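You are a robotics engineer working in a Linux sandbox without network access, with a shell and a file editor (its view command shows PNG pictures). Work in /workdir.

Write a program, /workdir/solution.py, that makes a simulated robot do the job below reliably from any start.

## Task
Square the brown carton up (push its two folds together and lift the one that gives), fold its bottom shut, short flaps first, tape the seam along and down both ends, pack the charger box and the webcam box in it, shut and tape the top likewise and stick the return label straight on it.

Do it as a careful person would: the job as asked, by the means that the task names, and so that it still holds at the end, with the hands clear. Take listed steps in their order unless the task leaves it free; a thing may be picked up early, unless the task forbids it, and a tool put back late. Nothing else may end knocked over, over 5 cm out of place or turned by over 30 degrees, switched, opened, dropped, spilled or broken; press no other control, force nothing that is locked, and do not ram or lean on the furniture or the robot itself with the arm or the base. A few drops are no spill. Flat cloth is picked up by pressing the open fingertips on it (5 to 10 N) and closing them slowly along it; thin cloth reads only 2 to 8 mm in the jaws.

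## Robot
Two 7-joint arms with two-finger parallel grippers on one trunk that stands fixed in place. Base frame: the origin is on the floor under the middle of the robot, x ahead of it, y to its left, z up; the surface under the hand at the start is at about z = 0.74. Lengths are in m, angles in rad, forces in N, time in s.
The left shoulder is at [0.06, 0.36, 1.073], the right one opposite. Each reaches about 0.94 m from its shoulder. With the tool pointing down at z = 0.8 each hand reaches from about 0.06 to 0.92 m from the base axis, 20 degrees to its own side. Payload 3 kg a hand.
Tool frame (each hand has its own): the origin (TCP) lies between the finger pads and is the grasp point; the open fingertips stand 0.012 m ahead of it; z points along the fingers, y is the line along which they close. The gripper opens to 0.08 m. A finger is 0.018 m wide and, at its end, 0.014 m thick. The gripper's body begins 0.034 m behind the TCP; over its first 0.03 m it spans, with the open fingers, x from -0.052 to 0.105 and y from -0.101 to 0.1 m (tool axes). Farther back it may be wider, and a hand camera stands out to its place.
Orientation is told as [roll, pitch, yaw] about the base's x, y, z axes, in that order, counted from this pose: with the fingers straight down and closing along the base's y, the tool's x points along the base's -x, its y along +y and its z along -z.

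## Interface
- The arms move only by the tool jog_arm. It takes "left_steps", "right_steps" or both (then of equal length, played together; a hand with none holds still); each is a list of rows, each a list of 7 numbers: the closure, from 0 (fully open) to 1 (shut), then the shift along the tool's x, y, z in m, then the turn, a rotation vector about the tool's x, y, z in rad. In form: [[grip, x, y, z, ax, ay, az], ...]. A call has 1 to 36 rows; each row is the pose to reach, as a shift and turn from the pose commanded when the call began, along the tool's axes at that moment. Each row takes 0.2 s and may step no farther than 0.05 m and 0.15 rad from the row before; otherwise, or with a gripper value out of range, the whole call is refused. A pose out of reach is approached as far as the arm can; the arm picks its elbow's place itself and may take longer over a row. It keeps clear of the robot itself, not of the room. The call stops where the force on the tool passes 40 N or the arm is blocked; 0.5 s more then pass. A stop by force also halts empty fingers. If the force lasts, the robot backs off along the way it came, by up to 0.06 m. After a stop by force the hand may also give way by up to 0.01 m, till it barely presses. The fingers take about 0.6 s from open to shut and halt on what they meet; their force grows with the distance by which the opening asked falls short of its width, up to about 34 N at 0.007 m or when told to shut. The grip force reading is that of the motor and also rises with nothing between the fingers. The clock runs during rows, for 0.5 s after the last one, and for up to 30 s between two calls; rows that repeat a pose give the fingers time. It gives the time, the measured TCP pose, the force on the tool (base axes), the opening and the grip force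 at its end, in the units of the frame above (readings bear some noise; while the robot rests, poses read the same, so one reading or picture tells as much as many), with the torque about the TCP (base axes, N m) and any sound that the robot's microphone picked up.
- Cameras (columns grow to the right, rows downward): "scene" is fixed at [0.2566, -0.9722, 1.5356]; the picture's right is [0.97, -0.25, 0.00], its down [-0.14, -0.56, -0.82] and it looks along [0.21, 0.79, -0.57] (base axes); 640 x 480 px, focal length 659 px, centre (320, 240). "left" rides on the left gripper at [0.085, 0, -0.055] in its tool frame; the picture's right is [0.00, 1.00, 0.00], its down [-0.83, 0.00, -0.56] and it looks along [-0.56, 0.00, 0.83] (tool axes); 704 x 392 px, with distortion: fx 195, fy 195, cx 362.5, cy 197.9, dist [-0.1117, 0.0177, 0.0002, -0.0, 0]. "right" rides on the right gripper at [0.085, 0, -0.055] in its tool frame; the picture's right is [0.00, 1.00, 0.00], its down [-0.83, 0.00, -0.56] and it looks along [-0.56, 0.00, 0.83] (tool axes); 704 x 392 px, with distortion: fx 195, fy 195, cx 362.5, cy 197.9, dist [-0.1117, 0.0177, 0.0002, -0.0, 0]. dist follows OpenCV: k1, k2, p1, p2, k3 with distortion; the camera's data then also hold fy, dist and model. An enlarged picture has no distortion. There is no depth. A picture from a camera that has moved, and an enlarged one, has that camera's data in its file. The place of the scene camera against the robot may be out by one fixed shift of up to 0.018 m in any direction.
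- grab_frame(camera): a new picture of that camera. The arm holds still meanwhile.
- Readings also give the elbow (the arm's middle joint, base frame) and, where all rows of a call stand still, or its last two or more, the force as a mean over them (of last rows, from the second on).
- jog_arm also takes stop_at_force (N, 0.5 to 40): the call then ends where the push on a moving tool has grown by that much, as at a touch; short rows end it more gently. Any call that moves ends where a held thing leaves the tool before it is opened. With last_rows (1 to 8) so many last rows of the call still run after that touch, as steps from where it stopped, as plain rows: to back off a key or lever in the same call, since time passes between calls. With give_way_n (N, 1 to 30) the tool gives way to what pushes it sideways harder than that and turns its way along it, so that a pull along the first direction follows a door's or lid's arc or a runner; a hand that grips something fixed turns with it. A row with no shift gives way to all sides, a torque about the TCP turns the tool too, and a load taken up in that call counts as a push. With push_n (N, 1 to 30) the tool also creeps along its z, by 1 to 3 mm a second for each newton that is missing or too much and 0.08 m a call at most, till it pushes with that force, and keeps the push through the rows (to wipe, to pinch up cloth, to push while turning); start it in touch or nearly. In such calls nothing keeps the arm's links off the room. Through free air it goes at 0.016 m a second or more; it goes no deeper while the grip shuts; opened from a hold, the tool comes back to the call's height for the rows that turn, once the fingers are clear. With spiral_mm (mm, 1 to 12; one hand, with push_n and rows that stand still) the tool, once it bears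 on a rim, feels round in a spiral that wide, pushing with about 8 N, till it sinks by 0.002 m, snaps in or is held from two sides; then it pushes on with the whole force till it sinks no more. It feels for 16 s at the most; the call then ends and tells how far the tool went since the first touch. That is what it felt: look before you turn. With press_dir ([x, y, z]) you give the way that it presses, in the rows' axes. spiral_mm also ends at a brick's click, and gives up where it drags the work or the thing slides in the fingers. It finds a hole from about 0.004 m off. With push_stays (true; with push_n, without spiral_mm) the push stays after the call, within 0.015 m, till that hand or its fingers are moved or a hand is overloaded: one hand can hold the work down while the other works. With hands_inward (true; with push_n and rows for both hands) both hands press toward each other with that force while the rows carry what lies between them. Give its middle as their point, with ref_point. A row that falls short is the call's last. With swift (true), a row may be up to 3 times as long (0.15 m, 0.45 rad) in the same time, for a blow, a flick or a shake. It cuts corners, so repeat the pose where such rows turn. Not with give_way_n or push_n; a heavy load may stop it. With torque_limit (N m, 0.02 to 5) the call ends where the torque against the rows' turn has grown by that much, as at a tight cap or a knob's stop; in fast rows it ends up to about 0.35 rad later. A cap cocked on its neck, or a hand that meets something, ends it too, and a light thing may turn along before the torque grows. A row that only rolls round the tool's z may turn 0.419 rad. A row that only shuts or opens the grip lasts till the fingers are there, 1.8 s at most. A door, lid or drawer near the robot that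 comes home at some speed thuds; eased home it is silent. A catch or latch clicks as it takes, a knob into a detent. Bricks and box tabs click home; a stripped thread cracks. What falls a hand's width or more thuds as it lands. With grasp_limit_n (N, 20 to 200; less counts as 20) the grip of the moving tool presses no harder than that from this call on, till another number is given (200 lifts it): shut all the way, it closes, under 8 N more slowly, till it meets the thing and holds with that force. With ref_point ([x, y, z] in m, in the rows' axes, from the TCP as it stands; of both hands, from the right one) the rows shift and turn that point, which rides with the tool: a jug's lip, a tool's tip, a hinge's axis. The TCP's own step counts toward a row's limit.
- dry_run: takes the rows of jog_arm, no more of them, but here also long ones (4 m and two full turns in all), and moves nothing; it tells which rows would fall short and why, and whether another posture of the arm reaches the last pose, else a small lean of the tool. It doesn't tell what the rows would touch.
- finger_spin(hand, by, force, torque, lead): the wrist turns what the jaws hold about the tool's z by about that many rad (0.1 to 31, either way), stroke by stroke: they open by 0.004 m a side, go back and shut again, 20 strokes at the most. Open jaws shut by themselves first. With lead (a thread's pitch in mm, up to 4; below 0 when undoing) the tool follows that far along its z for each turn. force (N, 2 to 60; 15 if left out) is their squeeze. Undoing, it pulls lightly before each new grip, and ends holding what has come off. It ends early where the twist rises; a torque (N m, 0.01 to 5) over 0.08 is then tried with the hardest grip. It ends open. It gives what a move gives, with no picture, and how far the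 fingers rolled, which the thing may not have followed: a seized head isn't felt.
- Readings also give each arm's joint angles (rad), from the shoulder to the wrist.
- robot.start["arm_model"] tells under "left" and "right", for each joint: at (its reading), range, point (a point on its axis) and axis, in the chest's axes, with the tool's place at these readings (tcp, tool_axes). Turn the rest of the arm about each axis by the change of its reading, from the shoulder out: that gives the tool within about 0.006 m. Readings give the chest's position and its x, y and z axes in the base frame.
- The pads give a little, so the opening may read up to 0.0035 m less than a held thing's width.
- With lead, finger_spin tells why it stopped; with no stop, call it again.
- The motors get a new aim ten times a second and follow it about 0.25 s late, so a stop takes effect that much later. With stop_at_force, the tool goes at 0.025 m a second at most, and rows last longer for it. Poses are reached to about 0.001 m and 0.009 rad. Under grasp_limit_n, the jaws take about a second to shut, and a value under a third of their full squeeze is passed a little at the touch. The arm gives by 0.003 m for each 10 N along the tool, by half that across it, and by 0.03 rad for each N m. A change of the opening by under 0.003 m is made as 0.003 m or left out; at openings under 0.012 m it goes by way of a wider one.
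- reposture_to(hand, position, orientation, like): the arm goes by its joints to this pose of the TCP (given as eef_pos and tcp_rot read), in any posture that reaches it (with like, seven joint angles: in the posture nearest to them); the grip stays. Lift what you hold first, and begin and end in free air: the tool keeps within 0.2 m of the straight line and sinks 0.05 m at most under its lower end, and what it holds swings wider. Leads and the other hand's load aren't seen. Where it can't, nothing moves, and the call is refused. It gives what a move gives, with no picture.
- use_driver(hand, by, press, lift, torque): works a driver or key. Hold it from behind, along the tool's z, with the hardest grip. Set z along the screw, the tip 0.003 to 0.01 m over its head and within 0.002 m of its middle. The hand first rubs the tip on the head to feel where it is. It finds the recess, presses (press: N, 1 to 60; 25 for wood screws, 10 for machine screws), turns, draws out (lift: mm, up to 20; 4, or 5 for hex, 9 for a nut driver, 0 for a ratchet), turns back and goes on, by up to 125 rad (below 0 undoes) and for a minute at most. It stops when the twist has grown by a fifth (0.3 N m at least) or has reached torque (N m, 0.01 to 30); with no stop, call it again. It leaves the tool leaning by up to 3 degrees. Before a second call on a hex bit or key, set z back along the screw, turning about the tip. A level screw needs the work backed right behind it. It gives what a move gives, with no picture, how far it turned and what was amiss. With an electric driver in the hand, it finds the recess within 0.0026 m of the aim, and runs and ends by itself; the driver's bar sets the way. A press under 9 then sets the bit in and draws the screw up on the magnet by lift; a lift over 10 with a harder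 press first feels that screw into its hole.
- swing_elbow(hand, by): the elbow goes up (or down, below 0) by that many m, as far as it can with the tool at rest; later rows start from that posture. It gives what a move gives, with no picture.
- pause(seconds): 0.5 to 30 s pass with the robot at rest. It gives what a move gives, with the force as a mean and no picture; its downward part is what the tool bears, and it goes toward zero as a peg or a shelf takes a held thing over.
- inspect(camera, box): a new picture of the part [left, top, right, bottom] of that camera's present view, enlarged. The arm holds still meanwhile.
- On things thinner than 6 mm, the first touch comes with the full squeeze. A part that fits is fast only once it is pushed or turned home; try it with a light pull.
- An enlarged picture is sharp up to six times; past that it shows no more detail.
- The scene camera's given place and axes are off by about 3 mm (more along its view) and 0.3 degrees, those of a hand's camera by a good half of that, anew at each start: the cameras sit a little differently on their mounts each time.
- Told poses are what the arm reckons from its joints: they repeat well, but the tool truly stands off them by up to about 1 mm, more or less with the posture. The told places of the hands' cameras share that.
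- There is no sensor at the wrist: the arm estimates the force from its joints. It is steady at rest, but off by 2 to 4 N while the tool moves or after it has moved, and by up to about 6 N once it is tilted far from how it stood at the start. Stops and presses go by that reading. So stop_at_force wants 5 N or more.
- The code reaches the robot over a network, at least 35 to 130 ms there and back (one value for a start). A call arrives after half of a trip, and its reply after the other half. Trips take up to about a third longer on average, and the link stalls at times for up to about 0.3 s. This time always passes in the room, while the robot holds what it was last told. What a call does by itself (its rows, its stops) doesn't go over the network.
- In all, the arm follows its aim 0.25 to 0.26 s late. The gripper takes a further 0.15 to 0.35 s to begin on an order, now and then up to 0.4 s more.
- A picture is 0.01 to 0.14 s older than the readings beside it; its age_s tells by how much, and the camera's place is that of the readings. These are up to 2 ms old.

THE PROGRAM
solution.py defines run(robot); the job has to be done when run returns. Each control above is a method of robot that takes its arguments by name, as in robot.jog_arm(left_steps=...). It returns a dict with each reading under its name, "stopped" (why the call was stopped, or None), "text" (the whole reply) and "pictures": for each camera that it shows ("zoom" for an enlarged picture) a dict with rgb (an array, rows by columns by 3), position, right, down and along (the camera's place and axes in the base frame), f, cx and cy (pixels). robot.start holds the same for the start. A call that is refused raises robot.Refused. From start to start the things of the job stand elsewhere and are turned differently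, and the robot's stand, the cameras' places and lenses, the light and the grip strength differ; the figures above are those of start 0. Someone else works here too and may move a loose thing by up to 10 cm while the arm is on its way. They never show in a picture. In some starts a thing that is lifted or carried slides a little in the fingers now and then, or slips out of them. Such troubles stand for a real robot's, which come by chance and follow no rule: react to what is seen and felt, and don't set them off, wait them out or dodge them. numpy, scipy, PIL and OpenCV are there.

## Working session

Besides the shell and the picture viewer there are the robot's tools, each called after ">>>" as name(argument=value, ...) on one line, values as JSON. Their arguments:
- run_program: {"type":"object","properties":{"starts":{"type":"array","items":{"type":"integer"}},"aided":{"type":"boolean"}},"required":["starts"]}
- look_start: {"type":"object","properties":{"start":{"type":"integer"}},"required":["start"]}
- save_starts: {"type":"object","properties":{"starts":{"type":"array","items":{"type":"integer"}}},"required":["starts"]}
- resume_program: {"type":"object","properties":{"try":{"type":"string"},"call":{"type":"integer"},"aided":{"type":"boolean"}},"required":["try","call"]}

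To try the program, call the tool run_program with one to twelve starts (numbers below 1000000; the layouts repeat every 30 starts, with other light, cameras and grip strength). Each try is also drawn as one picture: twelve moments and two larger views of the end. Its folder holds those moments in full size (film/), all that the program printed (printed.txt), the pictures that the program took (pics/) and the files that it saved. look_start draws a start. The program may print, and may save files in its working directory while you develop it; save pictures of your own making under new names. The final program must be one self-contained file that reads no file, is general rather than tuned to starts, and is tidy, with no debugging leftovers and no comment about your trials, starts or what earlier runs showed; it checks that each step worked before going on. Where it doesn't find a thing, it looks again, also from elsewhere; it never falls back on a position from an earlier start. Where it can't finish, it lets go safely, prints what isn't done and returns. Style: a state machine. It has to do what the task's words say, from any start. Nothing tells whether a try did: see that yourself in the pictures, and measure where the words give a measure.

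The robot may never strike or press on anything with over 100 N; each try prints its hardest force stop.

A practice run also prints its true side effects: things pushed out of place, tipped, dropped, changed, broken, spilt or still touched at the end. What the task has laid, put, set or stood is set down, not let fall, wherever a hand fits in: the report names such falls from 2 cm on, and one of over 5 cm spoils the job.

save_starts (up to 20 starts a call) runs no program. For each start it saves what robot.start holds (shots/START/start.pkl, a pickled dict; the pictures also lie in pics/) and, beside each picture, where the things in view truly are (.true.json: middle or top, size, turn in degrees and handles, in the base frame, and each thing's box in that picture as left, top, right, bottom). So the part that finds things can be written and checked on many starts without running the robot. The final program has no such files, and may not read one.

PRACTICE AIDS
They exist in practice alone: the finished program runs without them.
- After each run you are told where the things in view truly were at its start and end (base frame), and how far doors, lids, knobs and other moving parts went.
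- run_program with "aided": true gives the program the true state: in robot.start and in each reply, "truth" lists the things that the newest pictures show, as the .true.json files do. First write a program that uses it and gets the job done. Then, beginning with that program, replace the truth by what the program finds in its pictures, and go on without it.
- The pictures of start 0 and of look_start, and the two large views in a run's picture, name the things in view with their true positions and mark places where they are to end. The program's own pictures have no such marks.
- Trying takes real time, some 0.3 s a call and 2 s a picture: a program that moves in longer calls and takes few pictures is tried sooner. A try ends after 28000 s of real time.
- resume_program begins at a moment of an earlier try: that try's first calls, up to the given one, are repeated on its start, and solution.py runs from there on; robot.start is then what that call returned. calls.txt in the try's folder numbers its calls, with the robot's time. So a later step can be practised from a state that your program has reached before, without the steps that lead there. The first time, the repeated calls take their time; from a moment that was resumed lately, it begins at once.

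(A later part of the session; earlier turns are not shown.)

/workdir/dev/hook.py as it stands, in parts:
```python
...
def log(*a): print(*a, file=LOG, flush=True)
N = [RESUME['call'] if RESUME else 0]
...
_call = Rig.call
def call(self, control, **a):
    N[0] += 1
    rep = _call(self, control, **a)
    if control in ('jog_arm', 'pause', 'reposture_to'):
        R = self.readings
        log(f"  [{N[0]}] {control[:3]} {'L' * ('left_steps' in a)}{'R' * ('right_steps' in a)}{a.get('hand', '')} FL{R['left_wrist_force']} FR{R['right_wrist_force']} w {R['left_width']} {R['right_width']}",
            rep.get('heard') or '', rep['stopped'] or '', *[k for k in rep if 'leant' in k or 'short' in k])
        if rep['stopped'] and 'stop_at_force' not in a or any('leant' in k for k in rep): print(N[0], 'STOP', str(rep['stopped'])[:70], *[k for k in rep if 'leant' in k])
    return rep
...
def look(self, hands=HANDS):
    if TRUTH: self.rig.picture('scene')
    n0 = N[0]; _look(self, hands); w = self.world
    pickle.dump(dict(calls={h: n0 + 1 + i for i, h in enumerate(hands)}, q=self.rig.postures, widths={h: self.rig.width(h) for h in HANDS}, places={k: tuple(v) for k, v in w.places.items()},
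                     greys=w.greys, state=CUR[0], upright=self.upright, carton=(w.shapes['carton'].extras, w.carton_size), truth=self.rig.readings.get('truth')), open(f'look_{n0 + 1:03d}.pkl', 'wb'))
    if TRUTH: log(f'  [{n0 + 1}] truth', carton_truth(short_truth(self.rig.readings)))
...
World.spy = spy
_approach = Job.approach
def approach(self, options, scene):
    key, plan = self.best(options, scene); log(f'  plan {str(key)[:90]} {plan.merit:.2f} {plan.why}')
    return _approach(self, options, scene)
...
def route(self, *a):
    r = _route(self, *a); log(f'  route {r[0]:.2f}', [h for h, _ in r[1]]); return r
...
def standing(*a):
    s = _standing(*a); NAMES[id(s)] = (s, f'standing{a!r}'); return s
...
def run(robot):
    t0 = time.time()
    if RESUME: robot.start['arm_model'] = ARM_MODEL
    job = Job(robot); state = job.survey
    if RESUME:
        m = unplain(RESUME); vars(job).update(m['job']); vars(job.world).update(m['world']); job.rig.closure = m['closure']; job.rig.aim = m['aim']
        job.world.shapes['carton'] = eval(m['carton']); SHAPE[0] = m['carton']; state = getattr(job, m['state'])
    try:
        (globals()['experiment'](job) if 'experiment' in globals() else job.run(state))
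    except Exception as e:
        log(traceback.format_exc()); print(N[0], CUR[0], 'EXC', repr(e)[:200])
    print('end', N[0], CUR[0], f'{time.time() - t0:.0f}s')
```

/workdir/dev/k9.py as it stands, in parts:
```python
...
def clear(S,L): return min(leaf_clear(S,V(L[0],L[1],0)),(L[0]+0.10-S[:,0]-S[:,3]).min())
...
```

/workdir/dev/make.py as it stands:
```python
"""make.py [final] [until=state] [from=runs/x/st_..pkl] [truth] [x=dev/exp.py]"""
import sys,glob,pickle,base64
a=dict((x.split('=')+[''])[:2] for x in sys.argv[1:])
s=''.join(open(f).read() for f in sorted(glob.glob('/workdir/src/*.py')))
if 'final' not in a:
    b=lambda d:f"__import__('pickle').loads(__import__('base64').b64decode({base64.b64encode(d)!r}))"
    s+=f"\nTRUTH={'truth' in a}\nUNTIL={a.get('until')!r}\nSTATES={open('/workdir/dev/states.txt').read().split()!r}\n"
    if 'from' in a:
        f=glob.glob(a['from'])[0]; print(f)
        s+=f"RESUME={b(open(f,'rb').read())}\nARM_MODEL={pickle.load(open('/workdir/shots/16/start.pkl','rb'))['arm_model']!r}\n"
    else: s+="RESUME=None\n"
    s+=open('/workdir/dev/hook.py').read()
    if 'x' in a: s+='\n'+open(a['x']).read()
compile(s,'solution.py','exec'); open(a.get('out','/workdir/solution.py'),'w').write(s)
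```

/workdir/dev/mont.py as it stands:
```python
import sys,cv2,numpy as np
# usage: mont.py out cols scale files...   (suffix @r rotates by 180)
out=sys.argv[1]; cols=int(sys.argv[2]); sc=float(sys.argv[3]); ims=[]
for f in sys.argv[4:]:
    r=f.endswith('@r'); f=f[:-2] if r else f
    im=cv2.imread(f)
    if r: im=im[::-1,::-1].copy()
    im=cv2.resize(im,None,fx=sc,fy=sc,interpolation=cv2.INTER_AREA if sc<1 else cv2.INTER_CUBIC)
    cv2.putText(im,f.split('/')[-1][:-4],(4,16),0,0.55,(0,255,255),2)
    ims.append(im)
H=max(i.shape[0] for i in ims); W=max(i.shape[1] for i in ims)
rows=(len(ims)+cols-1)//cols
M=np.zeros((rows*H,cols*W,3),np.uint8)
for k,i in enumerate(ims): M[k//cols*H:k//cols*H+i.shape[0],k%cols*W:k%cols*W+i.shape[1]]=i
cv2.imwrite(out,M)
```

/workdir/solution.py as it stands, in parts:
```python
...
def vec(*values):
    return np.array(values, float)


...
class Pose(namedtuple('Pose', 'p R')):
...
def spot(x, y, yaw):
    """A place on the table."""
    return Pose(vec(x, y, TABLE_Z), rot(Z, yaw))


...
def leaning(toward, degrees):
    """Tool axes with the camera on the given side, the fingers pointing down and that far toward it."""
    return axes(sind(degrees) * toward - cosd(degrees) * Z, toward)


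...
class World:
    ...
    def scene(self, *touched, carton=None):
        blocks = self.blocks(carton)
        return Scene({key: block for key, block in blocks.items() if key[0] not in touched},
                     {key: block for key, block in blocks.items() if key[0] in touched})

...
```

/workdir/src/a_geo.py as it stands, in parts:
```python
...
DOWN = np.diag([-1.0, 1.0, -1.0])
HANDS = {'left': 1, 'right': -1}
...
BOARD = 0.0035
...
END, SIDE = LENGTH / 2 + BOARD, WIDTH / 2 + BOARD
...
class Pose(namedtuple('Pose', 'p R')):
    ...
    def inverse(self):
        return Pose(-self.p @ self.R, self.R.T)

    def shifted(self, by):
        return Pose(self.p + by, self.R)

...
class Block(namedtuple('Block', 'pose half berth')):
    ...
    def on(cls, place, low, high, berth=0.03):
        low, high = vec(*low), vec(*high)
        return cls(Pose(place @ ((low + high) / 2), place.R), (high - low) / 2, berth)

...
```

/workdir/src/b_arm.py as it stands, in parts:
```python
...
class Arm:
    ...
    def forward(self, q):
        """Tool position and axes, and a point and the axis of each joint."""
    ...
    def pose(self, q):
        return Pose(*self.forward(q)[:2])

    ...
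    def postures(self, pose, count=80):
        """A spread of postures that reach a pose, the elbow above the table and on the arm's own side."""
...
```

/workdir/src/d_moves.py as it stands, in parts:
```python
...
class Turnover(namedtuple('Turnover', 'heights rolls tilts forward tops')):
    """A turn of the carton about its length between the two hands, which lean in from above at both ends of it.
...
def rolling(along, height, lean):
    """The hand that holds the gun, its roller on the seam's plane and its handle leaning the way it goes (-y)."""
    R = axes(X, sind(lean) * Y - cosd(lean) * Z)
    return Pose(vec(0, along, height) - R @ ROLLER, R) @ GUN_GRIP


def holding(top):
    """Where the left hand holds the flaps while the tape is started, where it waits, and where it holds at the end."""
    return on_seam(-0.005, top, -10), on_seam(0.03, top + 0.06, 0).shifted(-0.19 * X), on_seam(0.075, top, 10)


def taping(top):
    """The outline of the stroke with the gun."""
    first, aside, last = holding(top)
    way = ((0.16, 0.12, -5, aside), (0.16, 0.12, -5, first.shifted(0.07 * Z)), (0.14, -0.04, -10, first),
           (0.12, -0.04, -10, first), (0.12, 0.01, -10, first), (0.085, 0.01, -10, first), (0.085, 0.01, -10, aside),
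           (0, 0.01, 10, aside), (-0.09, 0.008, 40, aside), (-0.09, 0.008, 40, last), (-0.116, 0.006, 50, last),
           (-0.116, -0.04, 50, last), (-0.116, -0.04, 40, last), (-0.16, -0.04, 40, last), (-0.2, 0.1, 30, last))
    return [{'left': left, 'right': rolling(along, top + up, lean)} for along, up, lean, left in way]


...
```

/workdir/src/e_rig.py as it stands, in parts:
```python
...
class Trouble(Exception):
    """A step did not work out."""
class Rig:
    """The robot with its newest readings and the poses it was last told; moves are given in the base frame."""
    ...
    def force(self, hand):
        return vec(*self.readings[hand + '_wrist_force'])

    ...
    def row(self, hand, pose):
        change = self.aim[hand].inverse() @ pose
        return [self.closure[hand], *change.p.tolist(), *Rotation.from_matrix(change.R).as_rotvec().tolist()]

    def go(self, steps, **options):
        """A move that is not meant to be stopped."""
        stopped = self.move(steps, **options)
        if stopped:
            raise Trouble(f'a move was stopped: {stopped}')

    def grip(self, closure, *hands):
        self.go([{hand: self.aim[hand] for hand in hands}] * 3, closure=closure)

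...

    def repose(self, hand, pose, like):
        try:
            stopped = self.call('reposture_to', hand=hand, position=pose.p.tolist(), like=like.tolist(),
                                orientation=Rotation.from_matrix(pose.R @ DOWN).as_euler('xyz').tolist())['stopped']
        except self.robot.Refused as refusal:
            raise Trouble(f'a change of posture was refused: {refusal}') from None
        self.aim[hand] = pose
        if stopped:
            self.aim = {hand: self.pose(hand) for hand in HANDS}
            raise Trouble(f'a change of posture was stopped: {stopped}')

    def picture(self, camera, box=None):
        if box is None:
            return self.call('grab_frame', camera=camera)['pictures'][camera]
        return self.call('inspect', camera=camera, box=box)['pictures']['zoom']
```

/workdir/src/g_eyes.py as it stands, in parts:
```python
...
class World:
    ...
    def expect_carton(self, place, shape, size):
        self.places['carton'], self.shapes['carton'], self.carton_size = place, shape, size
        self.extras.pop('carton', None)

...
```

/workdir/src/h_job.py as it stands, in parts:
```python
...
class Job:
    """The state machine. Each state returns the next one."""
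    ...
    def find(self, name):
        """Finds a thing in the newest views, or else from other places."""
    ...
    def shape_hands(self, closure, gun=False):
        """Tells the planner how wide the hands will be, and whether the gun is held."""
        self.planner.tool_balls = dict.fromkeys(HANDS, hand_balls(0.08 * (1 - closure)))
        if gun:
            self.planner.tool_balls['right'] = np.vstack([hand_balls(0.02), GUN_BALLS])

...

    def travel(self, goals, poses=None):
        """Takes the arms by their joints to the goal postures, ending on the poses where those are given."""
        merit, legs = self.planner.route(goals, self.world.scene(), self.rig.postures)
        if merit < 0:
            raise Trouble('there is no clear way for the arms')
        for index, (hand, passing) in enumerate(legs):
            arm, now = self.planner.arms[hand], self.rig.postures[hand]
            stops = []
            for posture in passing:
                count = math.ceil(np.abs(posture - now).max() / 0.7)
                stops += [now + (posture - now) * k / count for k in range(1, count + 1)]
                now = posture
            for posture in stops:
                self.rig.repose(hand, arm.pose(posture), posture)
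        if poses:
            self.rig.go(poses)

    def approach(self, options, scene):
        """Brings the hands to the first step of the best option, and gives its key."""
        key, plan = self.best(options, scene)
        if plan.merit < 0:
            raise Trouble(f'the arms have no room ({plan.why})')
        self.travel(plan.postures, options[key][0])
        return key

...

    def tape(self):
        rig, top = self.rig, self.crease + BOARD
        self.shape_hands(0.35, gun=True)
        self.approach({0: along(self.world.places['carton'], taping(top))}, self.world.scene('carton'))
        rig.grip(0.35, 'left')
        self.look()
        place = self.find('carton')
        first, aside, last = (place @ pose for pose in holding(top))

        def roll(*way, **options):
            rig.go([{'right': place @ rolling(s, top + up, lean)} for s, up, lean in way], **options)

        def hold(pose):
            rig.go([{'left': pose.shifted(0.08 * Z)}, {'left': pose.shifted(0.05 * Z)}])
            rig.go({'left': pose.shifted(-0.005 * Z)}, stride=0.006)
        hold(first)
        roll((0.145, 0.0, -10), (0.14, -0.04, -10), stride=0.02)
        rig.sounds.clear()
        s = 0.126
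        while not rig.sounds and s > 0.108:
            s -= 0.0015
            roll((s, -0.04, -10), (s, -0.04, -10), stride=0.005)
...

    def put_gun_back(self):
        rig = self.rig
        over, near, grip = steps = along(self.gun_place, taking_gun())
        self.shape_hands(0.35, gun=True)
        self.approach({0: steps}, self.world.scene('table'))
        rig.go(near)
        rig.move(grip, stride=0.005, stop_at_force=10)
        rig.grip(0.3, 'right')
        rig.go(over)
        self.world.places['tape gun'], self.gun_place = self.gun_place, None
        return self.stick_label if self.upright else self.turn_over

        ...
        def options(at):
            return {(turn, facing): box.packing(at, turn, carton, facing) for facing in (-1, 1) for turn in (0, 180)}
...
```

```bash
cd /workdir; d=$(ls -d runs/* | tail -1); echo $d; grep '^@' $d/log.txt | sed 's/  */ /g; s/@ //; s/\[ /[/g' | awk '{printf "%s; ", $0} END{print ""}' | fold -w 4000;  grep -v '^@\|\] \(jog\|rep\|pau\)' $d/log.txt | cut -c1-220 | tail
```

```text
runs/041_start16
[0.14 -0.04 -10. ] [0. 0. 0.]; [0.127 -0.04 -10. ] [-1.1 0.1 -0.8]; [0.126 -0.04 -10. ] [-0.7 1.1 -0.4]; [0.125 -0.04 -10. ] [-0.6 1.3 -1.5]; [0.124 -0.04 -10. ] [-0.7 0.8 -0.6]; [0.123 -0.04 -10. ] [-1.6 2.5 -0.2]; [0.122 -0.04 -10. ] [-1. 2.5 -0.2]; [0.121 -0.04 -10. ] [0.5 3.4 0.2]; [0.12 -0.04 -10. ] [-1.6 4.2 -1.4]; [0.119 -0.04 -10. ] [-0.4 4.9 -1.2] rip; [0.117 -0.037 -10. ] [0.6 5.7 -1.4]; [0.117 -0.034 -10. ] [-0.3 5.1 -1.5] rip; [0.117 -0.031 -10. ] [0.6 5.1 -1.1]; [0.117 -0.028 -10. ] [-1. 5.4 -1.7]; [0.117 -0.025 -10. ] [-0.7 6.1 -2.1]; [0.117 -0.022 -10. ] [-0.3 6.4 -2.4]; [0.117 -0.019 -10. ] [0.7 4.8 -2.8]; [0.117 -0.016 -10. ] [0.7 4.8 -1.8] rip; [0.117 -0.013 -10. ] [-0.5 5.5 -2.5]; [0.117 -0.01 -10. ]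 [-0.4 5.7 -1.6]; [0.117 -0.007 -10. ] [-1.2 5.2 -2.7]; [0.117 -0.004 -10. ] [-0.3 5.3 -2.1]; [0.117 -0.001 -10. ] [-0.6 5.9 -2.1]; [0.116 0.003 -10. ] [0.3 5.7 0.7] rip; [0.115 0.006 -10. ] [0.2 2.7 0.9]; [0.115 0.009 -10. ] [0. 1.4 -2.4]; [0.115 0.016 -10. ] [-0. 0.7 -2.6]; [0.102 0.016 -10. ] [-0.4 2.3 -1.5]; [0.102 0.015 -10. ] [-0.3 1.4 0.1]; [0.102 0.014 -10. ] [-0.5 1.4 0.1]; [0.102 0.013 -10. ] [-0.9 1. -1.1]; [0.102 0.013 -10. ] [-1.9 -0. -1.1]; [0.102 0.013 -10. ] [-1.6 -0.1 -1. ]; [0.102 0.012 -10. ] [-1. 1.5 -0.5]; [0.102 0.011 -10. ] [-1. 1.8 0.9]; [0.102 0.011 -10. ] [-1. 1.8 1.1]; [0.102 0.011 -10. ] [-1.5 1.5 4.5]; [0.102 0.01 -10. ] [-1.5 1.6 5. ]; [0.102 0.009 -10. ] [-1.4 1.6 6.1]; [0.102 0.009 -10. ] [-0.5 2.1 8.6]; [0.102 0.009 -10. ] [-0.4 2. 8.6]; [0.102 0.008 -10. ] [-0.5 2.1 8.5]; [0.102 0.007 -10. ] [-0.3 1.3 12.4]; [0.102 0.007 -10. ] [-0.2 1.3 12.5]; [0.102 0.006 -10. ] [-0.2 1.3 12.4]; [0.102 0.006 -10. ] [-0.4 2.3 14.7]; [0.099 0.005 -10. ] [-1. 1.9 16. ]; [0.096 0.005 -10. ] [-1.6 3.5 16.5]; [0.093 0.005 -10. ] [-2.9 3.6 16. ] rip; [0.09 0.005 -10. ] [-0.6 4. 13.1]; [0.087 0.005 -10. ] [-0.7 2.7 17. ]; [0.084 0.005 -10. ] [-0.9 2.1 12.9]; [0.081 0.005 -10. ] [0. 2.6 14. ]; [0.078 0.005 -10. ] [0.4 2.9 14.5]; [0.075 0.005 -10. ] [-0.1 3.1 12.6] rip; [0.072 0.005 -10. ] [-2. 3.5 13.8]; [0.069 0.005 -9.688] [-0.2 2.9 14.9]; [0.066 0.005 -8.75 ] [-0. 1.8 15.4]; [0.063 0.005 -7.812] [-1.5 2.1 14.6]; [0.06 0.005 -6.875] [-0.7 1.5 15.4] rip; [0.057 0.005 -5.938] [-1.1 3.6 15.1]; [0.054 0.005 -5. ] [-1.7 3.2 17.8]; [0.051 0.005 -4.062] [-1.6 1.7 20.3]; [0.048 0.005 -3.125] [-1.7 2.3 16.1]; [0.045 0.005 -2.188] [-1.8 3.5 18.6]; [0.042 0.005 -1.25 ] [-0.8 2.9 19.3]; [0.039 0.005 -0.312] [-1.5 2.1 19.9] rip; [0.036 0.005 0.625] [-1.4 1.7 21.4]; [0.033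 0.005 1.562] [-1.3 3.2 23.9]; [0.03 0.005 2.5 ] [0. 3.8 26.8]; [0.027 0.005 3.438] [-0.1 2.7 26.1]; [0.024 0.005 4.375] [-2. 3.6 24.2]; [0.021 0.005 5.312] [-0.7 3.1 25.2]; [0.018 0.004 6.25 ] [-0.3 3.4 22.6]; [0.015 0.004 7.188] [-0.4 3.5 24.4]; [0.012 0.004 8.125] [-1.1 2.9 24.4] rip; [0.009 0.004 9.062] [-0.4 3.4 23.2]; [0.006 0.004 10. ] [-1.6 3.5 25.7]; [0.003 0.004 10.938] [0.2 2.8 23.5]; [-0. 0.004 11.875] [-1.1 2.9 24.4]; [-0.003 0.004 12.812] [-0.9 4.6 24.4]; [-0.006 0.004 13.75 ] [-1.9 3.7 22.8]; [-0.009 0.004 14.688] [-0.7 2.7 19.9]; [-0.012 0.004 15.625] [0. 2.2 21.1]; [-0.015 0.004 16.562] [-0.1 1.4 17.4]; [-0.018 0.004 17.5 ] [-1.3 2.9 18.2] rip; [-0.021 0.004 18.438] [-3. 3.3 15.2]; [-0.024 0.004 19.375] [-0.4 3.4 15.4]; [-0.027 0.004 20.312] [0. 2.1 16. ]; [-0.03 0.004 21.25 ] [1.6 2.8 13.3]; [-0.033 0.004 22.188] [-0.2 3.8 13.7]; [-0.036 0.004 23.125] [-1.3 1.8 11.8] rip; [-0.039 0.004 24.062] [-0. 2.4 10.8]; [-0.042 0.003 25. ] [-2.1 1.8 11.7]; [-0.045 0.003 25.938] [0.5 2.2 12.7]; [-0.048 0.003 26.875] [-0.5 2.7 9.4]; [-0.051 0.003 27.812] [-0.3 1. 10.7]; [-0.054 0.003 28.75 ] [-0.7 1.3 8.2] rip; [-0.057 0.003 29.688] [0.1 2.4 8.8]; [-0.06 0.003 30.625] [-0.6 1.5 8.1]; [-0.063 0.003 31.562] [0.6 1.6 7.9]; [-0.066 0.003 32.5 ] [-0.8 1.7 9.2]; [-0.069 0.003 33.438] [-0.8 2.1 9.2]; [-0.072 0.003 34.375] [-2.4 1.7 5.4] rip; [-0.075 0.003 35.312] [-0.7 1.5 6.3]; [-0.078 0.003 36.25 ] [-0.7 2.2 6. ]; [-0.081 0.003 37.188] [-1.9 3.1 6
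. ]; [-0.084 0.003 38.125] [-0.5 1.4 5.4]; [-0.087 0.003 39.062] [-1.9 0.9 5.8] rip; [-0.09 0.003 40. ] [-0.1 2.2 5.9]; [-0.093 0.003 41.25 ] [-0.5 1.7 4.9]; [-0.096 0.003 42.5 ] [-1.8 1. 5.2]; [-0.099 0.003 43.75 ] [-1. 1.4 3.9]; [-0.102 0.003 45. ] [0.2 0.5 5. ]; [-0.105 0.003 46.25 ] [-0.1 2.6 2. ] rip; [-0.108 0.003 47.5 ] [-1.2 0.9 3. ]; [-0.111 0.003 48.75 ] [-0.1 1.2 0.7]; [-0.114 0.003 50. ] [-0.2 -0.1 5.4]; [-0.118 0.003 50. ] [-0.8 0.2 3.2]; [-0.123 0.001 50. ] [-0.6 -2. 5. ]; [-0.125 -0.008 50. ] [-1.5 -0.7 -1.1] rip; [-0.124 -0.011 50. ] [-0.5 -1.9 -1.4]; [-0.124 -0.014 50. ] [-1.8 -1.8 -1.1]; [-0.124 -0.017 50. ] [-1.8 -1.9 -2.1]; [-0.124 -0.02 50. ] [0.4 -2.4 -2.2]; [-0.124 -0.023 50. ] [-0.7 -2.5 -1.1]; [-0.124 -0.026 50. ] [0.1 -2.7 -1.6]; [-0.124 -0.029 50. ] [-0.2 -2.7 -1.9]; [-0.124 -0.032 50. ] [-1.8 -3. -0.8]; [-0.124 -0.035 50. ] [-2.2 -3.1 -0.8]; [-0.124 -0.038 50. ] [-0.5 -3.4 -1.2]; [-0.124 -0.041 50. ] [-2.5 -1.3 -2.2]; [-0.124 -0.044 50. ] [-2.1 -3.3 -2.1]; [-0.124 -0.044 49. ] [-0.1 -3.2 -1.8] rip; [-0.124 -0.044 48. ] [1.2 -0.6 -3.2]; [-0.124 -0.044 47. ] [-1.7 -2.9 -1.7]; [-0.124 -0.044 46. ] [-1.5 -2.5 -2.7]; [-0.124 -0.044 45. ] [-0.6 -2.3 -1.5]; [-0.124 -0.044 44. ] [-1.4 -2.5 -2.6]; [-0.124 -0.044 43. ] [-1.8 -4.1 -1.9] snap; [-0.16 -0.04 44. ] [-0.5 1.5 -1.5]; [-0.2 0.1 30. ] [-0.3 1.1 -0.9]; 
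  plan 0 0.46 right ('wall', 0)
  route 1.00 ['left', 'right']
[292] == put_gun_back t=404.8
  plan 0 0.72 right own arm
  route 1.00 ['left', 'right']
  plan 0 0.69 right joint limit
  route 1.00 ['left', 'right']
  [318] truth mid [ 0.447 -0.18   0.866] front ([0.384, -0.136, 0.866], -125.0, 90) bbf=90 btf=1 bw=90 fbf=90 lbf=91 ltf=0 lw=90 rbf=91 rtf=-0 rw=90
  [319] spy carton True m=0.92 [ 0.447 -0.178] -35.9 ex=[90. 90. 90. 90.] moved [-1.  1.] -0.9
```

```bash
cd /workdir; ls runs/041_start16/pics | tail -8; python - <<'E'
import cv2,glob,numpy as np
fs=sorted(glob.glob('/workdir/runs/041_start16/pics/*.png'))[-2:]
ims=[cv2.resize(cv2.imread(f)[0:300,230:500],None,fx=2.5,fy=2.5,interpolation=cv2.INTER_CUBIC) for f in fs]
cv2.imwrite('/workdir/tmp/m.png',np.hstack(ims))
E
```

```text
356_scene.json
356_scene.png
357_left.json
357_left.png
358_right.json
358_right.png
```

View /workdir/tmp/m.png

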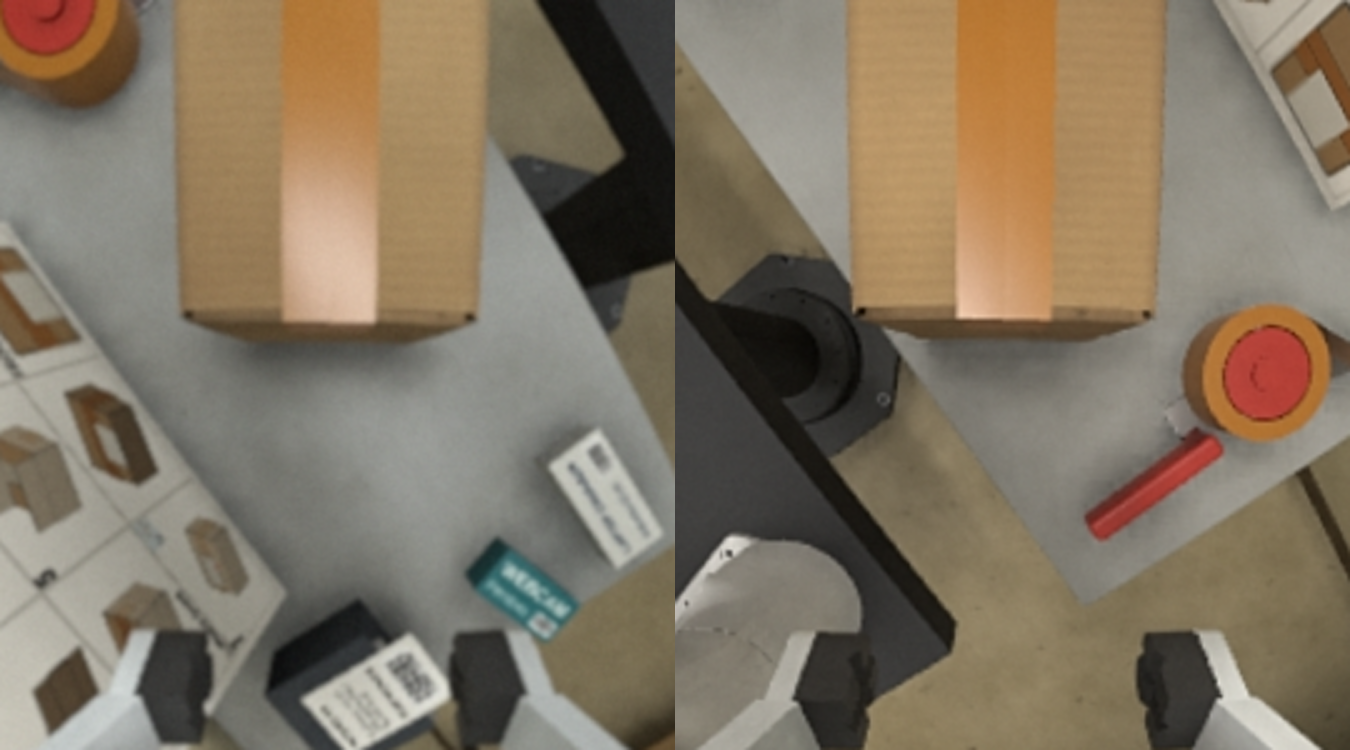

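```bash
cd /workdir; cat > dev/x_look.py <<'E'
def experiment(self):
    place = spot(0.447,-0.18,-35)
    self.world.places['tape gun']=spot(0.411,-0.447,3)
    self.approach({0:[{'left':place@Pose(vec(0.0,0.17,0.25),leaning(Y,-10)),'right':place@Pose(vec(0.0,-0.17,0.25),leaning(-Y,-10))}]},self.world.scene())
    self.look()
E
python dev/make.py from='runs/041_start16/st_292_put_gun_back.pkl' x=dev/x_look.py; sed -i "s/^RESUME=\(.*\)$/RESUME=\1; RESUME['aim']=None/" solution.py; sed -i "s/job.rig.aim = m\['aim'\]/job.rig.aim = m['aim'] or job.rig.aim/" solution.py dev/hook.py;  tail -3 runs/041_start16/calls.txt
```

```text
runs/041_start16/st_292_put_gun_back.pkl
317 444.7 s grab_frame
318 444.8 s grab_frame
319 445.1 s grab_frame
```

>>> resume_program(try="runs/041_start16", call=319)

```text
start 16: the program ran to its end; ended at 465 s after 15 calls; force stops 0; side effects: none; picture: runs/042_start16/film.png
truly, at the start (base frame, m): brown carton middle [0.47, -0.055, 0.742], turned -90.0 degrees; charger box middle [0.385, 0.165, 0.758], turned -86.0 degrees; brown carton inside top [0.425, -0.055, 0.818], turned -90.0 degrees; webcam box middle [0.491, 0.202, 0.76], turned 108.0 degrees; return label middle [0.65, 0.185, 0.815], turned -90.0 degrees; carton leaflet middle [0.759, -0.13, 0.882], turned -90.0 degrees; brown carton back top flap middle [0.559, -0.205, 0.751], turned to 0.0 degrees (shut 90.0, open 0.0); brown carton front top flap middle [0.559, -0.055, 0.742], turned to 0.0 degrees (shut 90.0, open 0.0); brown carton back wall middle [0.47, -0.205, 0.751], turned to 178.0 degrees (shut 90.0, open 0.0); brown carton left top flap middle [0.555, -0.02, 0.748], turned to 0.0 degrees (shut 90.0, open 0.0); label feeder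 middle [0.676, 0.185, 0.777], turned -90.0 degrees; brown carton right top flap middle [0.555, -0.24, 0.744], turned to -0.0 degrees (shut 90.0, open 0.0); brown carton left wall middle [0.47, -0.02, 0.748], turned to 2.0 degrees (shut 90.0, open 0.0); brown carton right wall middle [0.47, -0.24, 0.744], turned to 2.0 degrees (shut 90.0, open 0.0); brown carton back bottom flap middle [0.381, -0.205, 0.751], turned to 0.0 degrees (shut 90.0, open 0.0); brown carton front bottom flap middle [0.381, -0.055, 0.742], turned to 0.0 degrees (shut 90.0, open 0.0)
truly, at the end (base frame, m): brown carton middle [0.384, -0.136, 0.866], turned -125.0 degrees; charger box middle [0.385, 0.165, 0.758], turned -86.0 degrees; brown carton inside top [0.447, -0.18, 0.911], turned -125.0 degrees; webcam box middle [0.491, 0.202, 0.76], turned 108.0 degrees; brown carton right bottom flap middle [0.404, -0.24, 0.912], turned to 91.1 degrees (shut 90.0, open 0.0); brown carton left bottom flap middle [0.49, -0.12, 0.913], turned to 90.8 degrees (shut 90.0, open 0.0); brown carton right wall middle [0.382, -0.272, 0.866], turned to 89.7 degrees (shut 90.0, open 0.0); brown carton left wall middle [0.512, -0.089, 0.866], turned to 89.7 degrees (shut 90.0, open 0.0); brown carton back bottom flap middle [0.478, -0.203, 0.917], turned to 90.4 degrees (shut 90.0, open 0.0); brown carton front bottom flap middle [0.416, -0.158, 0.917], turned to 90.4 degrees (shut 90.0, open 0.0); brown carton right top flap middle [0.382, -0.272, 0.782], turned to -0.0 degrees (shut 90.0, open 0.0); brown carton left top flap middle [0.512, -0.089, 0.782], turned to 0.0 degrees (shut 90.0, open 0.0); brown carton back wall middle [0.51, -0.225, 0.866], turned to 90.3 degrees (shut 90.0, open 0.0); carton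 leaflet middle [0.759, -0.13, 0.882], turned -90.0 degrees; brown carton back top flap middle [0.509, -0.224, 0.778], turned to 1.4 degrees (shut 90.0, open 0.0); brown carton front top flap middle [0.384, -0.136, 0.778], turned to 0.0 degrees (shut 90.0, open 0.0)
truly, parts that move: brown carton back top flap turns from 90 (shut) to 0 (open) degrees: 0 at the start, 0 to 2 on the way, 1.4 at the end; brown carton front top flap turns from 90 (shut) to 0 (open) degrees: 0 at the start, -0.3 to 0.9 on the way, 0 at the end; brown carton back wall turns from 90 (shut) to 0 (open) degrees: 178 at the start, 90.2 to 178 on the way, 90.3 at the end; brown carton left top flap turns from 90 (shut) to 0 (open) degrees: 0 at the start, 0 to 0 on the way, 0 at the end; brown carton right top flap turns from 90 (shut) to 0 (open) degrees: -0 at the start, -0 to -0 on the way, -0 at the end; brown carton left wall turns from 90 (shut) to 0 (open) degrees: 2 at the start, 2 to 89.8 on the way, 89.7 at the end; brown carton right wall turns from 90 (shut) to 0 (open) degrees: 2 at the start, 2 to 89.8 on the way, 89.7 at the end; brown carton back bottom flap turns from 90 (shut) to 0 (open) degrees: 0 at the start, 0 to 90.5 on the way, 90.4 at the end
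end 307 None 11s
```

```bash
cd /workdir; d=$(ls -d runs/* | tail -1); python dev/mont.py tmp/m.png 2 1 $(ls $d/pics/*.png | tail -2)
```

```text
(no output)
```

View /workdir/tmp/m.png

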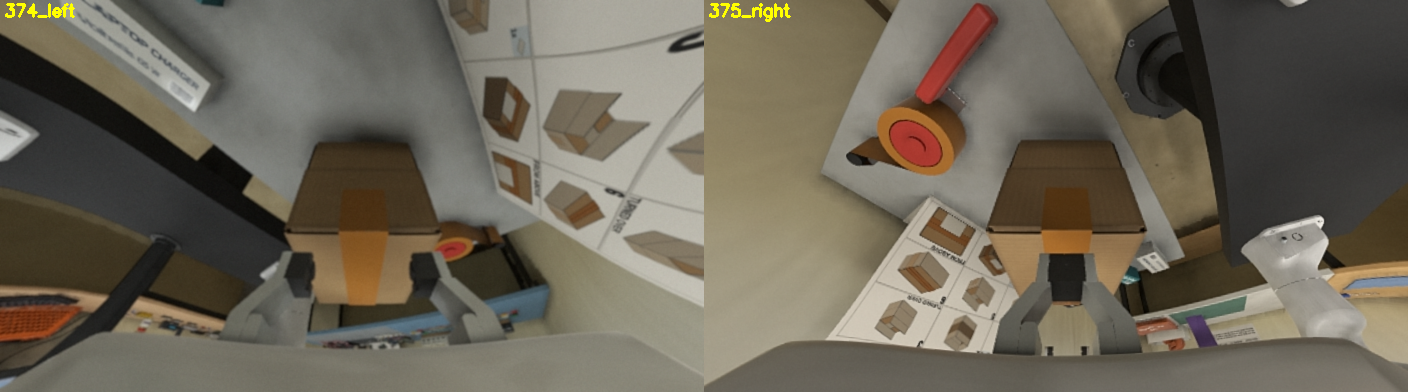

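```bash
cd /workdir
cat > dev/x_ref.py <<'E'
_rp=Rig.repose
def rp(self,hand,pose,like):
    log('repose',hand,self.postures[hand],'->',like,self.pose(hand).p,pose.p,'other',self.pose('left' if hand=='right' else 'right').p)
    try: _rp(self,hand,pose,like)
    except Trouble:
        a=self.pose(hand); ch=a.inverse()@pose
        log(self.robot.dry_run(**{hand+'_steps':[self.row(hand,pose)]})['text'][:600]); self.picture('scene'); raise
Rig.repose=rp
E
python dev/make.py from='runs/040_start16/st_335_fold_long.pkl' x=dev/x_ref.py until=take_gun
```

```text
runs/040_start16/st_335_fold_long.pkl
```

>>> resume_program(try="runs/040_start16", call=335)

```text
start 16: the program ran to its end; ended at 617 s after 4 calls; force stops 0; side effects: none; picture: runs/043_start16/film.png
truly, at the start (base frame, m): brown carton middle [0.47, -0.055, 0.742], turned -90.0 degrees; charger box middle [0.385, 0.165, 0.758], turned -86.0 degrees; brown carton inside top [0.425, -0.055, 0.818], turned -90.0 degrees; webcam box middle [0.491, 0.202, 0.76], turned 108.0 degrees; return label middle [0.65, 0.185, 0.815], turned -90.0 degrees; carton leaflet middle [0.759, -0.13, 0.882], turned -90.0 degrees; brown carton back top flap middle [0.559, -0.205, 0.751], turned to 0.0 degrees (shut 90.0, open 0.0); brown carton front top flap middle [0.559, -0.055, 0.742], turned to 0.0 degrees (shut 90.0, open 0.0); brown carton back wall middle [0.47, -0.205, 0.751], turned to 178.0 degrees (shut 90.0, open 0.0); brown carton left top flap middle [0.555, -0.02, 0.748], turned to 0.0 degrees (shut 90.0, open 0.0); label feeder middle [0.676, 0.185, 0.777], turned -90.0 degrees; brown carton right top flap middle [0.555, -0.24, 0.744], turned to -0.0 degrees (shut 90.0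, open 0.0); brown carton left wall middle [0.47, -0.02, 0.748], turned to 2.0 degrees (shut 90.0, open 0.0); brown carton right wall middle [0.47, -0.24, 0.744], turned to 2.0 degrees (shut 90.0, open 0.0); brown carton back bottom flap middle [0.381, -0.205, 0.751], turned to 0.0 degrees (shut 90.0, open 0.0); brown carton front bottom flap middle [0.381, -0.055, 0.742], turned to 0.0 degrees (shut 90.0, open 0.0)
truly, at the end (base frame, m): brown carton middle [0.496, -0.185, 0.792], turned -100.0 degrees; charger box middle [0.424, -0.176, 0.761], turned -10.0 degrees; webcam box middle [0.42, -0.175, 0.799], turned -10.0 degrees; return label middle [0.65, 0.185, 0.815], turned -90.0 degrees; brown carton right top flap middle [0.405, -0.247, 0.843], turned to 84.6 degrees (shut 90.0, open 0.0); brown carton right wall middle [0.4, -0.285, 0.792], turned to 87.5 degrees (shut 90.0, open 0.0); brown carton front top flap middle [0.525, -0.191, 0.867], turned to -50.7 degrees (shut 90.0, open 0.0); brown carton back top flap middle [0.314, -0.159, 0.867], turned to -50.4 degrees (shut 90.0, open 0.0); red tape gun middle [0.494, -0.459, 0.769], turned -5.0 degrees; brown carton back wall middle [0.343, -0.165, 0.792], turned to 92.5 degrees (shut 90.0, open 0.0); brown carton left top flap middle [0.434, -0.103, 0.843], turned to 84.2 degrees (shut 90.0, open 0.0); brown carton back bottom flap middle [0.381, -0.171, 0.742], turned to 90.0 degrees (shut 90.0, open 0.0); brown carton front bottom flap middle [0.458, -0.179, 0.742], turned to 90.0 degrees (shut 90.0, open 0.0); brown carton left wall middle [0.439, -0.065, 0.792], turned to 87.5 degrees (shut 90.0, open 0.0); brown carton left bottom flap middle [0.434, -0.103, 0.745], turned to 89.7 degrees (shut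 90.0, open 0.0); carton leaflet middle [0.759, -0.13, 0.882], turned -90.0 degrees
truly, parts that move: brown carton back top flap turns from 90 (shut) to 0 (open) degrees: 0 at the start, -87.7 to 1.8 on the way, -50.4 at the end; brown carton front top flap turns from 90 (shut) to 0 (open) degrees: 0 at the start, -88.1 to 1.4 on the way, -50.7 at the end; brown carton back wall turns from 90 (shut) to 0 (open) degrees: 178 at the start, 90.2 to 178 on the way, 92.5 at the end; brown carton left top flap turns from 90 (shut) to 0 (open) degrees: 0 at the start, -0.4 to 139.1 on the way, 84.2 at the end; brown carton right top flap turns from 90 (shut) to 0 (open) degrees: -0 at the start, -0.3 to 139.6 on the way, 84.6 at the end; brown carton left wall turns from 90 (shut) to 0 (open) degrees: 2 at the start, 2 to 89.8 on the way, 87.5 at the end; brown carton right wall turns from 90 (shut) to 0 (open) degrees: 2 at the start, 2 to 89.8 on the way, 87.5 at the end; brown carton back bottom flap turns from 90 (shut) to 0 (open) degrees: 0 at the start, 0 to 90.3 on the way, 90 at the end
338 fold_long EXC Trouble('a change of posture was refused: it found no way there; nothing moved')
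end 338 fold_long 2s
```

```bash
cd /workdir; d=$(ls -d runs/* | tail -1); grep -v '^ *File\|^    ' $d/log.txt | cut -c1-400 | head -20
```

```text
[335] == fold_long t=614.8
  plan left 0.77 left ('carton', 0)
  route 1.00 ['left', 'right']
repose left [-0.047  0.059  0.757  2.255  0.049  0.796  0.244] -> [-0.19  -0.553  1.129  2.264  0.506  0.842  0.373] [0.462 0.005 0.989] [ 0.342 -0.097  1.12 ] other [ 0.396 -0.362  0.986]
  [336] rep left FL[2.0, 0.7, 0.0] FR[0.6, 1.7, -0.1] w 0.0796 0.0796  
repose left [-0.209 -0.574  1.14   2.262  0.539  0.853  0.349] -> [-0.332 -1.165  1.5    2.273  0.964  0.889  0.503] [ 0.342 -0.097  1.12 ] [ 0.259 -0.15   1.012] other [ 0.395 -0.361  0.986]
every row is in reach
Traceback (most recent call last):
<run_path>.Trouble: a change of posture was refused: it found no way there; nothing moved
```

```bash
cd /workdir; python - <<'E'
def sub(f,a,b):
    s=open(f).read(); assert a in s,(f,a); open(f,'w').write(s.replace(a,b))
def between(f,a,b,new):
    s=open(f).read(); i=s.index(a); j=s.index(b,i); open(f,'w').write(s[:i]+new+s[j:])
between('src/h_job.py',"    def travel(self","    def approach(self",'''    def travel(self, goals):
        """Takes the arms by their joints to the goal postures."""
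        for _ in range(2):
            merit, legs = self.planner.route(goals, self.world.scene(), self.rig.postures)
            if merit < 0:
                raise Trouble('there is no clear way for the arms')
            if all([self.swing(hand, posture) for hand, passing in legs for posture in passing]):
                return

    def swing(self, hand, goal):
        """Moves an arm straight by its joints, or else only its hand along that way. Tells whether it was the former."""
        arm, start = self.planner.arms[hand], self.rig.postures[hand]
        way = np.linspace(start, goal, 1 + 4 * math.ceil(np.abs(goal - start).max() / 0.7))
        for index in range(4, len(way), 4):
            if not self.rig.repose(hand, arm.pose(way[index]), way[index]):
                self.rig.go([{hand: arm.pose(posture)} for posture in way[index - 3:]])
                return False
        return True

''')
sub('src/h_job.py',"        self.travel(plan.postures, options[key][0])\n","        self.travel(plan.postures)\n        self.rig.go(options[key][0])\n")
between('src/e_rig.py',"    def repose(self","    def picture(self",'''    def repose(self, hand, pose, like):
        """Goes by the joints to a pose, in the posture nearest to the given one. Tells whether the robot took it on."""
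        try:
            stopped = self.call('reposture_to', hand=hand, position=pose.p.tolist(), like=like.tolist(),
                                orientation=Rotation.from_matrix(pose.R @ DOWN).as_euler('xyz').tolist())['stopped']
        except self.robot.Refused:
            return False
        self.aim[hand] = pose
        if stopped:
            self.aim = {hand: self.pose(hand) for hand in HANDS}
            raise Trouble(f'a change of posture was stopped: {stopped}')
        return True

''')
between('src/h_job.py',"    def tape(self):","    def put_gun_back",'''    def tape(self):
        rig, top = self.rig, self.crease + BOARD
        self.shape_hands(0.35, gun=True)
        self.approach({0: along(self.world.places['carton'], taping(top))}, self.world.scene('carton'))
        rig.grip(0.35, 'left')
        self.look(['left'])
        stroke = TapeStroke(rig, self.find('carton'), top)
        stroke.up_the_first_end()
        stroke.along_the_seam()
        stroke.down_the_second_end()
        self.world.expect_carton(stroke.place, standing(self.crease, self.upright, (90, 1), (90, 1)), (SIDE, END, top))
        return self.put_gun_back

''')
open('src/g_stroke.py','w').write('''

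# ---------------------------------------------------------------- one strip of tape

class TapeStroke:
    """Rolls the gun up one end wall, along the seam and down the other, led by the force and the sound of the tape.

    The tape rips off the roll wherever the roller presses it on, and snaps where the blade cuts it.
    """
    TAIL = 0.042

    def __init__(self, rig, place, top):
        self.rig, self.place, self.top = rig, place, top
        self.first_hold, self.aside, self.last_hold = (place @ pose for pose in holding(top))
        self.free = np.zeros(3)
        self.height = None

    def roll(self, *way, stride=0.005, turn=0.05):
        """Takes the roller through points (along, over the top, lean). Gives the force on it and the sounds."""
        self.rig.sounds.clear()
        self.rig.go([{'right': self.place @ rolling(along, self.top + up, lean)} for along, up, lean in way],
                    stride=stride, turn=turn)
        return self.rig.force('right') @ self.place.R - self.free, list(self.rig.sounds)

    def feel(self, points, outward, force):
        """Edges the roller on through the points till it presses with that force; gives the point and the sounds."""
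        heard = []
        for point in points:
            push, sounds = self.roll(point, point)
            heard += sounds
            if push @ outward > force:
                return point, heard
        raise Trouble('the roller does not meet the carton')

    def hold(self, pose):
        """Presses both long flaps down with the left hand."""
        self.rig.go([{'left': pose.shifted(0.08 * Z)}, {'left': pose.shifted(0.05 * Z)}])
        self.rig.go({'left': pose.shifted(-0.005 * Z)}, stride=0.006)

    def up_the_first_end(self):
        self.hold(self.first_hold)
        start = (0.138, -self.TAIL, -10)
        self.free, _ = self.roll((0.145, 0, -10), start, start, start, stride=0.02)
        (along, _, _), heard = self.feel([(s, -self.TAIL, -10) for s in np.arange(0.128, 0.106, -0.0015)], Y, 5)
        heard += self.roll((along - 0.001, -self.TAIL, -10), (along - 0.001, 0, -10), (along - 0.002, 0.005, -10),
                           (along - 0.002, 0.018, -10), (0.1, 0.018, -10), stride=0.004)[1]
        if 'rip' not in heard:
            raise Trouble('the tape does not take on the end wall')

    def along_the_seam(self):
        (_, height, _), _ = self.feel([(0.1, up, -10) for up in np.arange(0.015, 0, -0.001)], Z, 5.5)
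        stations = np.arange(0.082, -0.09, -0.0185)
        for along in stations:
            if along == stations[2]:
                self.rig.go([{'left': self.first_hold.shifted(0.04 * Z)}, {'left': self.aside}])
            lean = np.interp(along, (-0.085, 0.063), (38, -10))
            push, sounds = self.roll((along, height - give(lean), lean))
            height += 0.001 * (push[2] > 10) - 0.001 * (push[2] < 7 and 'rip' not in sounds)
        self.hold(self.last_hold)
        self.roll((-0.108, height - give(48), 48))
        self.height = height - 0.009

    def down_the_second_end(self):
        def points(*way):
            return [(along, self.height + up, lean) for along, up, lean in way]
        self.roll(*points((-0.117, 0.006, 50), (-0.124, 0.001, 50), (-0.128, -0.012, 50)))
        (along, _, _), _ = self.feel(points(*((s, -0.012, 50) for s in np.arange(-0.125, -0.104, 0.0015))), -Y, 4.5)
        self.roll(*points((along + 0.001, -0.012, 50), (along + 0.001, -self.TAIL, 50)), stride=0.004)
        for point in points(*((along, -self.TAIL, lean) for lean in range(46, 33, -2))):
            if 'snap' in self.roll(point)[1]:
                break
        else:
            raise Trouble('the tape was not cut')
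        self.roll((-0.16, -self.TAIL, 42))
        self.roll((-0.2, 0.1, 30), stride=0.02, turn=0.1)
        self.rig.go({'left': self.last_hold.shifted(0.1 * Z)})


def give(lean):
    """How much lower the roller has to be told to press as hard as at the start: the wrist gives with the lever."""
    return np.interp(lean, (-10, 10, 25, 50), (0, -0.0004, 0.0004, 0.003))
''')
sub('src/d_moves.py',"(0.12, -0.04, -10, first), (0.12, 0.01, -10, first), (0.085, 0.01, -10, first), (0.085, 0.01, -10, aside),","(0.12, -0.04, -10, first), (0.12, 0.01, -10, first), (0.063, 0.01, -10, first), (0.063, 0.01, -10, aside),")
sub('dev/hook.py',"_approach = Job.approach",'''_roll = TapeStroke.roll
def roll(self, *way, **k):
    r = _roll(self, *way, **k); log('@', *(f'{v * 1000:.1f}' for v in way[-1][:2]), round(way[-1][2]), np.round(r[0][1:], 1), *r[1]); return r
TapeStroke.roll = roll
_repose = Rig.repose
def repose(self, hand, pose, like):
    ok = _repose(self, hand, pose, like)
    if not ok: log('  REFUSED', hand, pose.p, like)
    return ok
Rig.repose = repose
_approach = Job.approach''')
sub('dev/hook.py',"    N[0] += 1\n    rep = _call(self, control, **a)\n","    rep = _call(self, control, **a)\n    N[0] += 1\n")
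E
cat > dev/lg.sh <<'E'
#!/bin/bash
# lg.sh [run dir] : state log without moves
d=${1:-$(ls -d /workdir/runs/* | tail -1)}; grep -v '^@\|\] \(jog\|rep\|pau\)\|^  route 1.00\|^    \|^  File' $d/log.txt | sed 's/Turnover(heights=[^)]*), //; s/, forward.*, to / /' | cut -c1-${W:-170}
E
cat > dev/tg.sh <<'E'
#!/bin/bash
d=${1:-$(ls -d /workdir/runs/* | tail -1)}; grep '^@' $d/log.txt | sed 's/  */ /g; s/@ //; s/\[ /[/g; s/ \]/]/' | awk '{printf "%s; ", $0} END{print ""}'
E
chmod +x dev/*.sh; python dev/make.py truth from='runs/040_start16/st_134_tape.pkl'
```

```text
runs/040_start16/st_134_tape.pkl
```

>>> resume_program(try="runs/040_start16", call=134, aided=true)

```text
start 16: the program ran to its end; ended at 291 s after 22 calls; force stops 0; side effects: return carton back bottom is still touched; return carton front bottom is still touched; tape gun is still touched; picture: runs/044_start16/film.png
truly, at the start (base frame, m): brown carton middle [0.47, -0.055, 0.742], turned -90.0 degrees; charger box middle [0.385, 0.165, 0.758], turned -86.0 degrees; brown carton inside top [0.425, -0.055, 0.818], turned -90.0 degrees; webcam box middle [0.491, 0.202, 0.76], turned 108.0 degrees; return label middle [0.65, 0.185, 0.815], turned -90.0 degrees; carton leaflet middle [0.759, -0.13, 0.882], turned -90.0 degrees; brown carton back top flap middle [0.559, -0.205, 0.751], turned to 0.0 degrees (shut 90.0, open 0.0); brown carton front top flap middle [0.559, -0.055, 0.742], turned to 0.0 degrees (shut 90.0, open 0.0); brown carton back wall middle [0.47, -0.205, 0.751], turned to 178.0 degrees (shut 90.0, open 0.0); brown carton left top flap middle [0.555, -0.02, 0.748], turned to 0.0 degrees (shut 90.0, open 0.0); label feeder middle [0.676, 0.185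, 0.777], turned -90.0 degrees; brown carton right top flap middle [0.555, -0.24, 0.744], turned to -0.0 degrees (shut 90.0, open 0.0); brown carton left wall middle [0.47, -0.02, 0.748], turned to 2.0 degrees (shut 90.0, open 0.0); brown carton right wall middle [0.47, -0.24, 0.744], turned to 2.0 degrees (shut 90.0, open 0.0); brown carton back bottom flap middle [0.381, -0.205, 0.751], turned to 0.0 degrees (shut 90.0, open 0.0); brown carton front bottom flap middle [0.381, -0.055, 0.742], turned to 0.0 degrees (shut 90.0, open 0.0)
truly, at the end (base frame, m): brown carton middle [0.384, -0.136, 0.866], turned -125.0 degrees; charger box middle [0.385, 0.165, 0.758], turned -86.0 degrees; brown carton inside top [0.447, -0.18, 0.911], turned -125.0 degrees; webcam box middle [0.491, 0.202, 0.76], turned 108.0 degrees; return label middle [0.65, 0.185, 0.815], turned -90.0 degrees; brown carton back bottom flap middle [0.478, -0.203, 0.917], turned to 90.3 degrees (shut 90.0, open 0.0); brown carton front bottom flap middle [0.415, -0.158, 0.917], turned to 90.3 degrees (shut 90.0, open 0.0); brown carton right bottom flap middle [0.404, -0.24, 0.913], turned to 90.9 degrees (shut 90.0, open 0.0); brown carton left bottom flap middle [0.489, -0.12, 0.913], turned to 90.0 degrees (shut 90.0, open 0.0); red tape gun middle [0.555, -0.041, 1.066], turned -131.0 degrees; brown carton back wall middle [0.509, -0.225, 0.866], turned to 90.2 degrees (shut 90.0, open 0.0); brown carton right wall middle [0.382, -0.271, 0.866], turned to 89.8 degrees (shut 90.0, open 0.0); brown carton left wall middle [0.512, -0.089, 0.866], turned to 89.8 degrees (shut 90.0, open 0.0); brown carton back top flap middle [0.508, -0.224, 0.778], turned to 1.6 degrees (shut 90.0, open 0.0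); brown carton front top flap middle [0.384, -0.136, 0.778], turned to 0.3 degrees (shut 90.0, open 0.0); brown carton right top flap middle [0.382, -0.271, 0.781], turned to -0.0 degrees (shut 90.0, open 0.0)
truly, parts that move: brown carton back top flap turns from 90 (shut) to 0 (open) degrees: 0 at the start, 0 to 1.8 on the way, 1.6 at the end; brown carton front top flap turns from 90 (shut) to 0 (open) degrees: 0 at the start, 0 to 0.4 on the way, 0.3 at the end; brown carton back wall turns from 90 (shut) to 0 (open) degrees: 178 at the start, 90.2 to 178 on the way, 90.2 at the end; brown carton left top flap turns from 90 (shut) to 0 (open) degrees: 0 at the start, 0 to 0 on the way, 0 at the end; brown carton right top flap turns from 90 (shut) to 0 (open) degrees: -0 at the start, -0 to -0 on the way, -0 at the end; brown carton left wall turns from 90 (shut) to 0 (open) degrees: 2 at the start, 2 to 89.8 on the way, 89.8 at the end; brown carton right wall turns from 90 (shut) to 0 (open) degrees: 2 at the start, 2 to 89.8 on the way, 89.8 at the end; brown carton back bottom flap turns from 90 (shut) to 0 (open) degrees: 0 at the start, 0 to 90.3 on the way, 90.3 at the end
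156 tape EXC Trouble('the tape does not take on the end wall')
end 156 tape 37s
```

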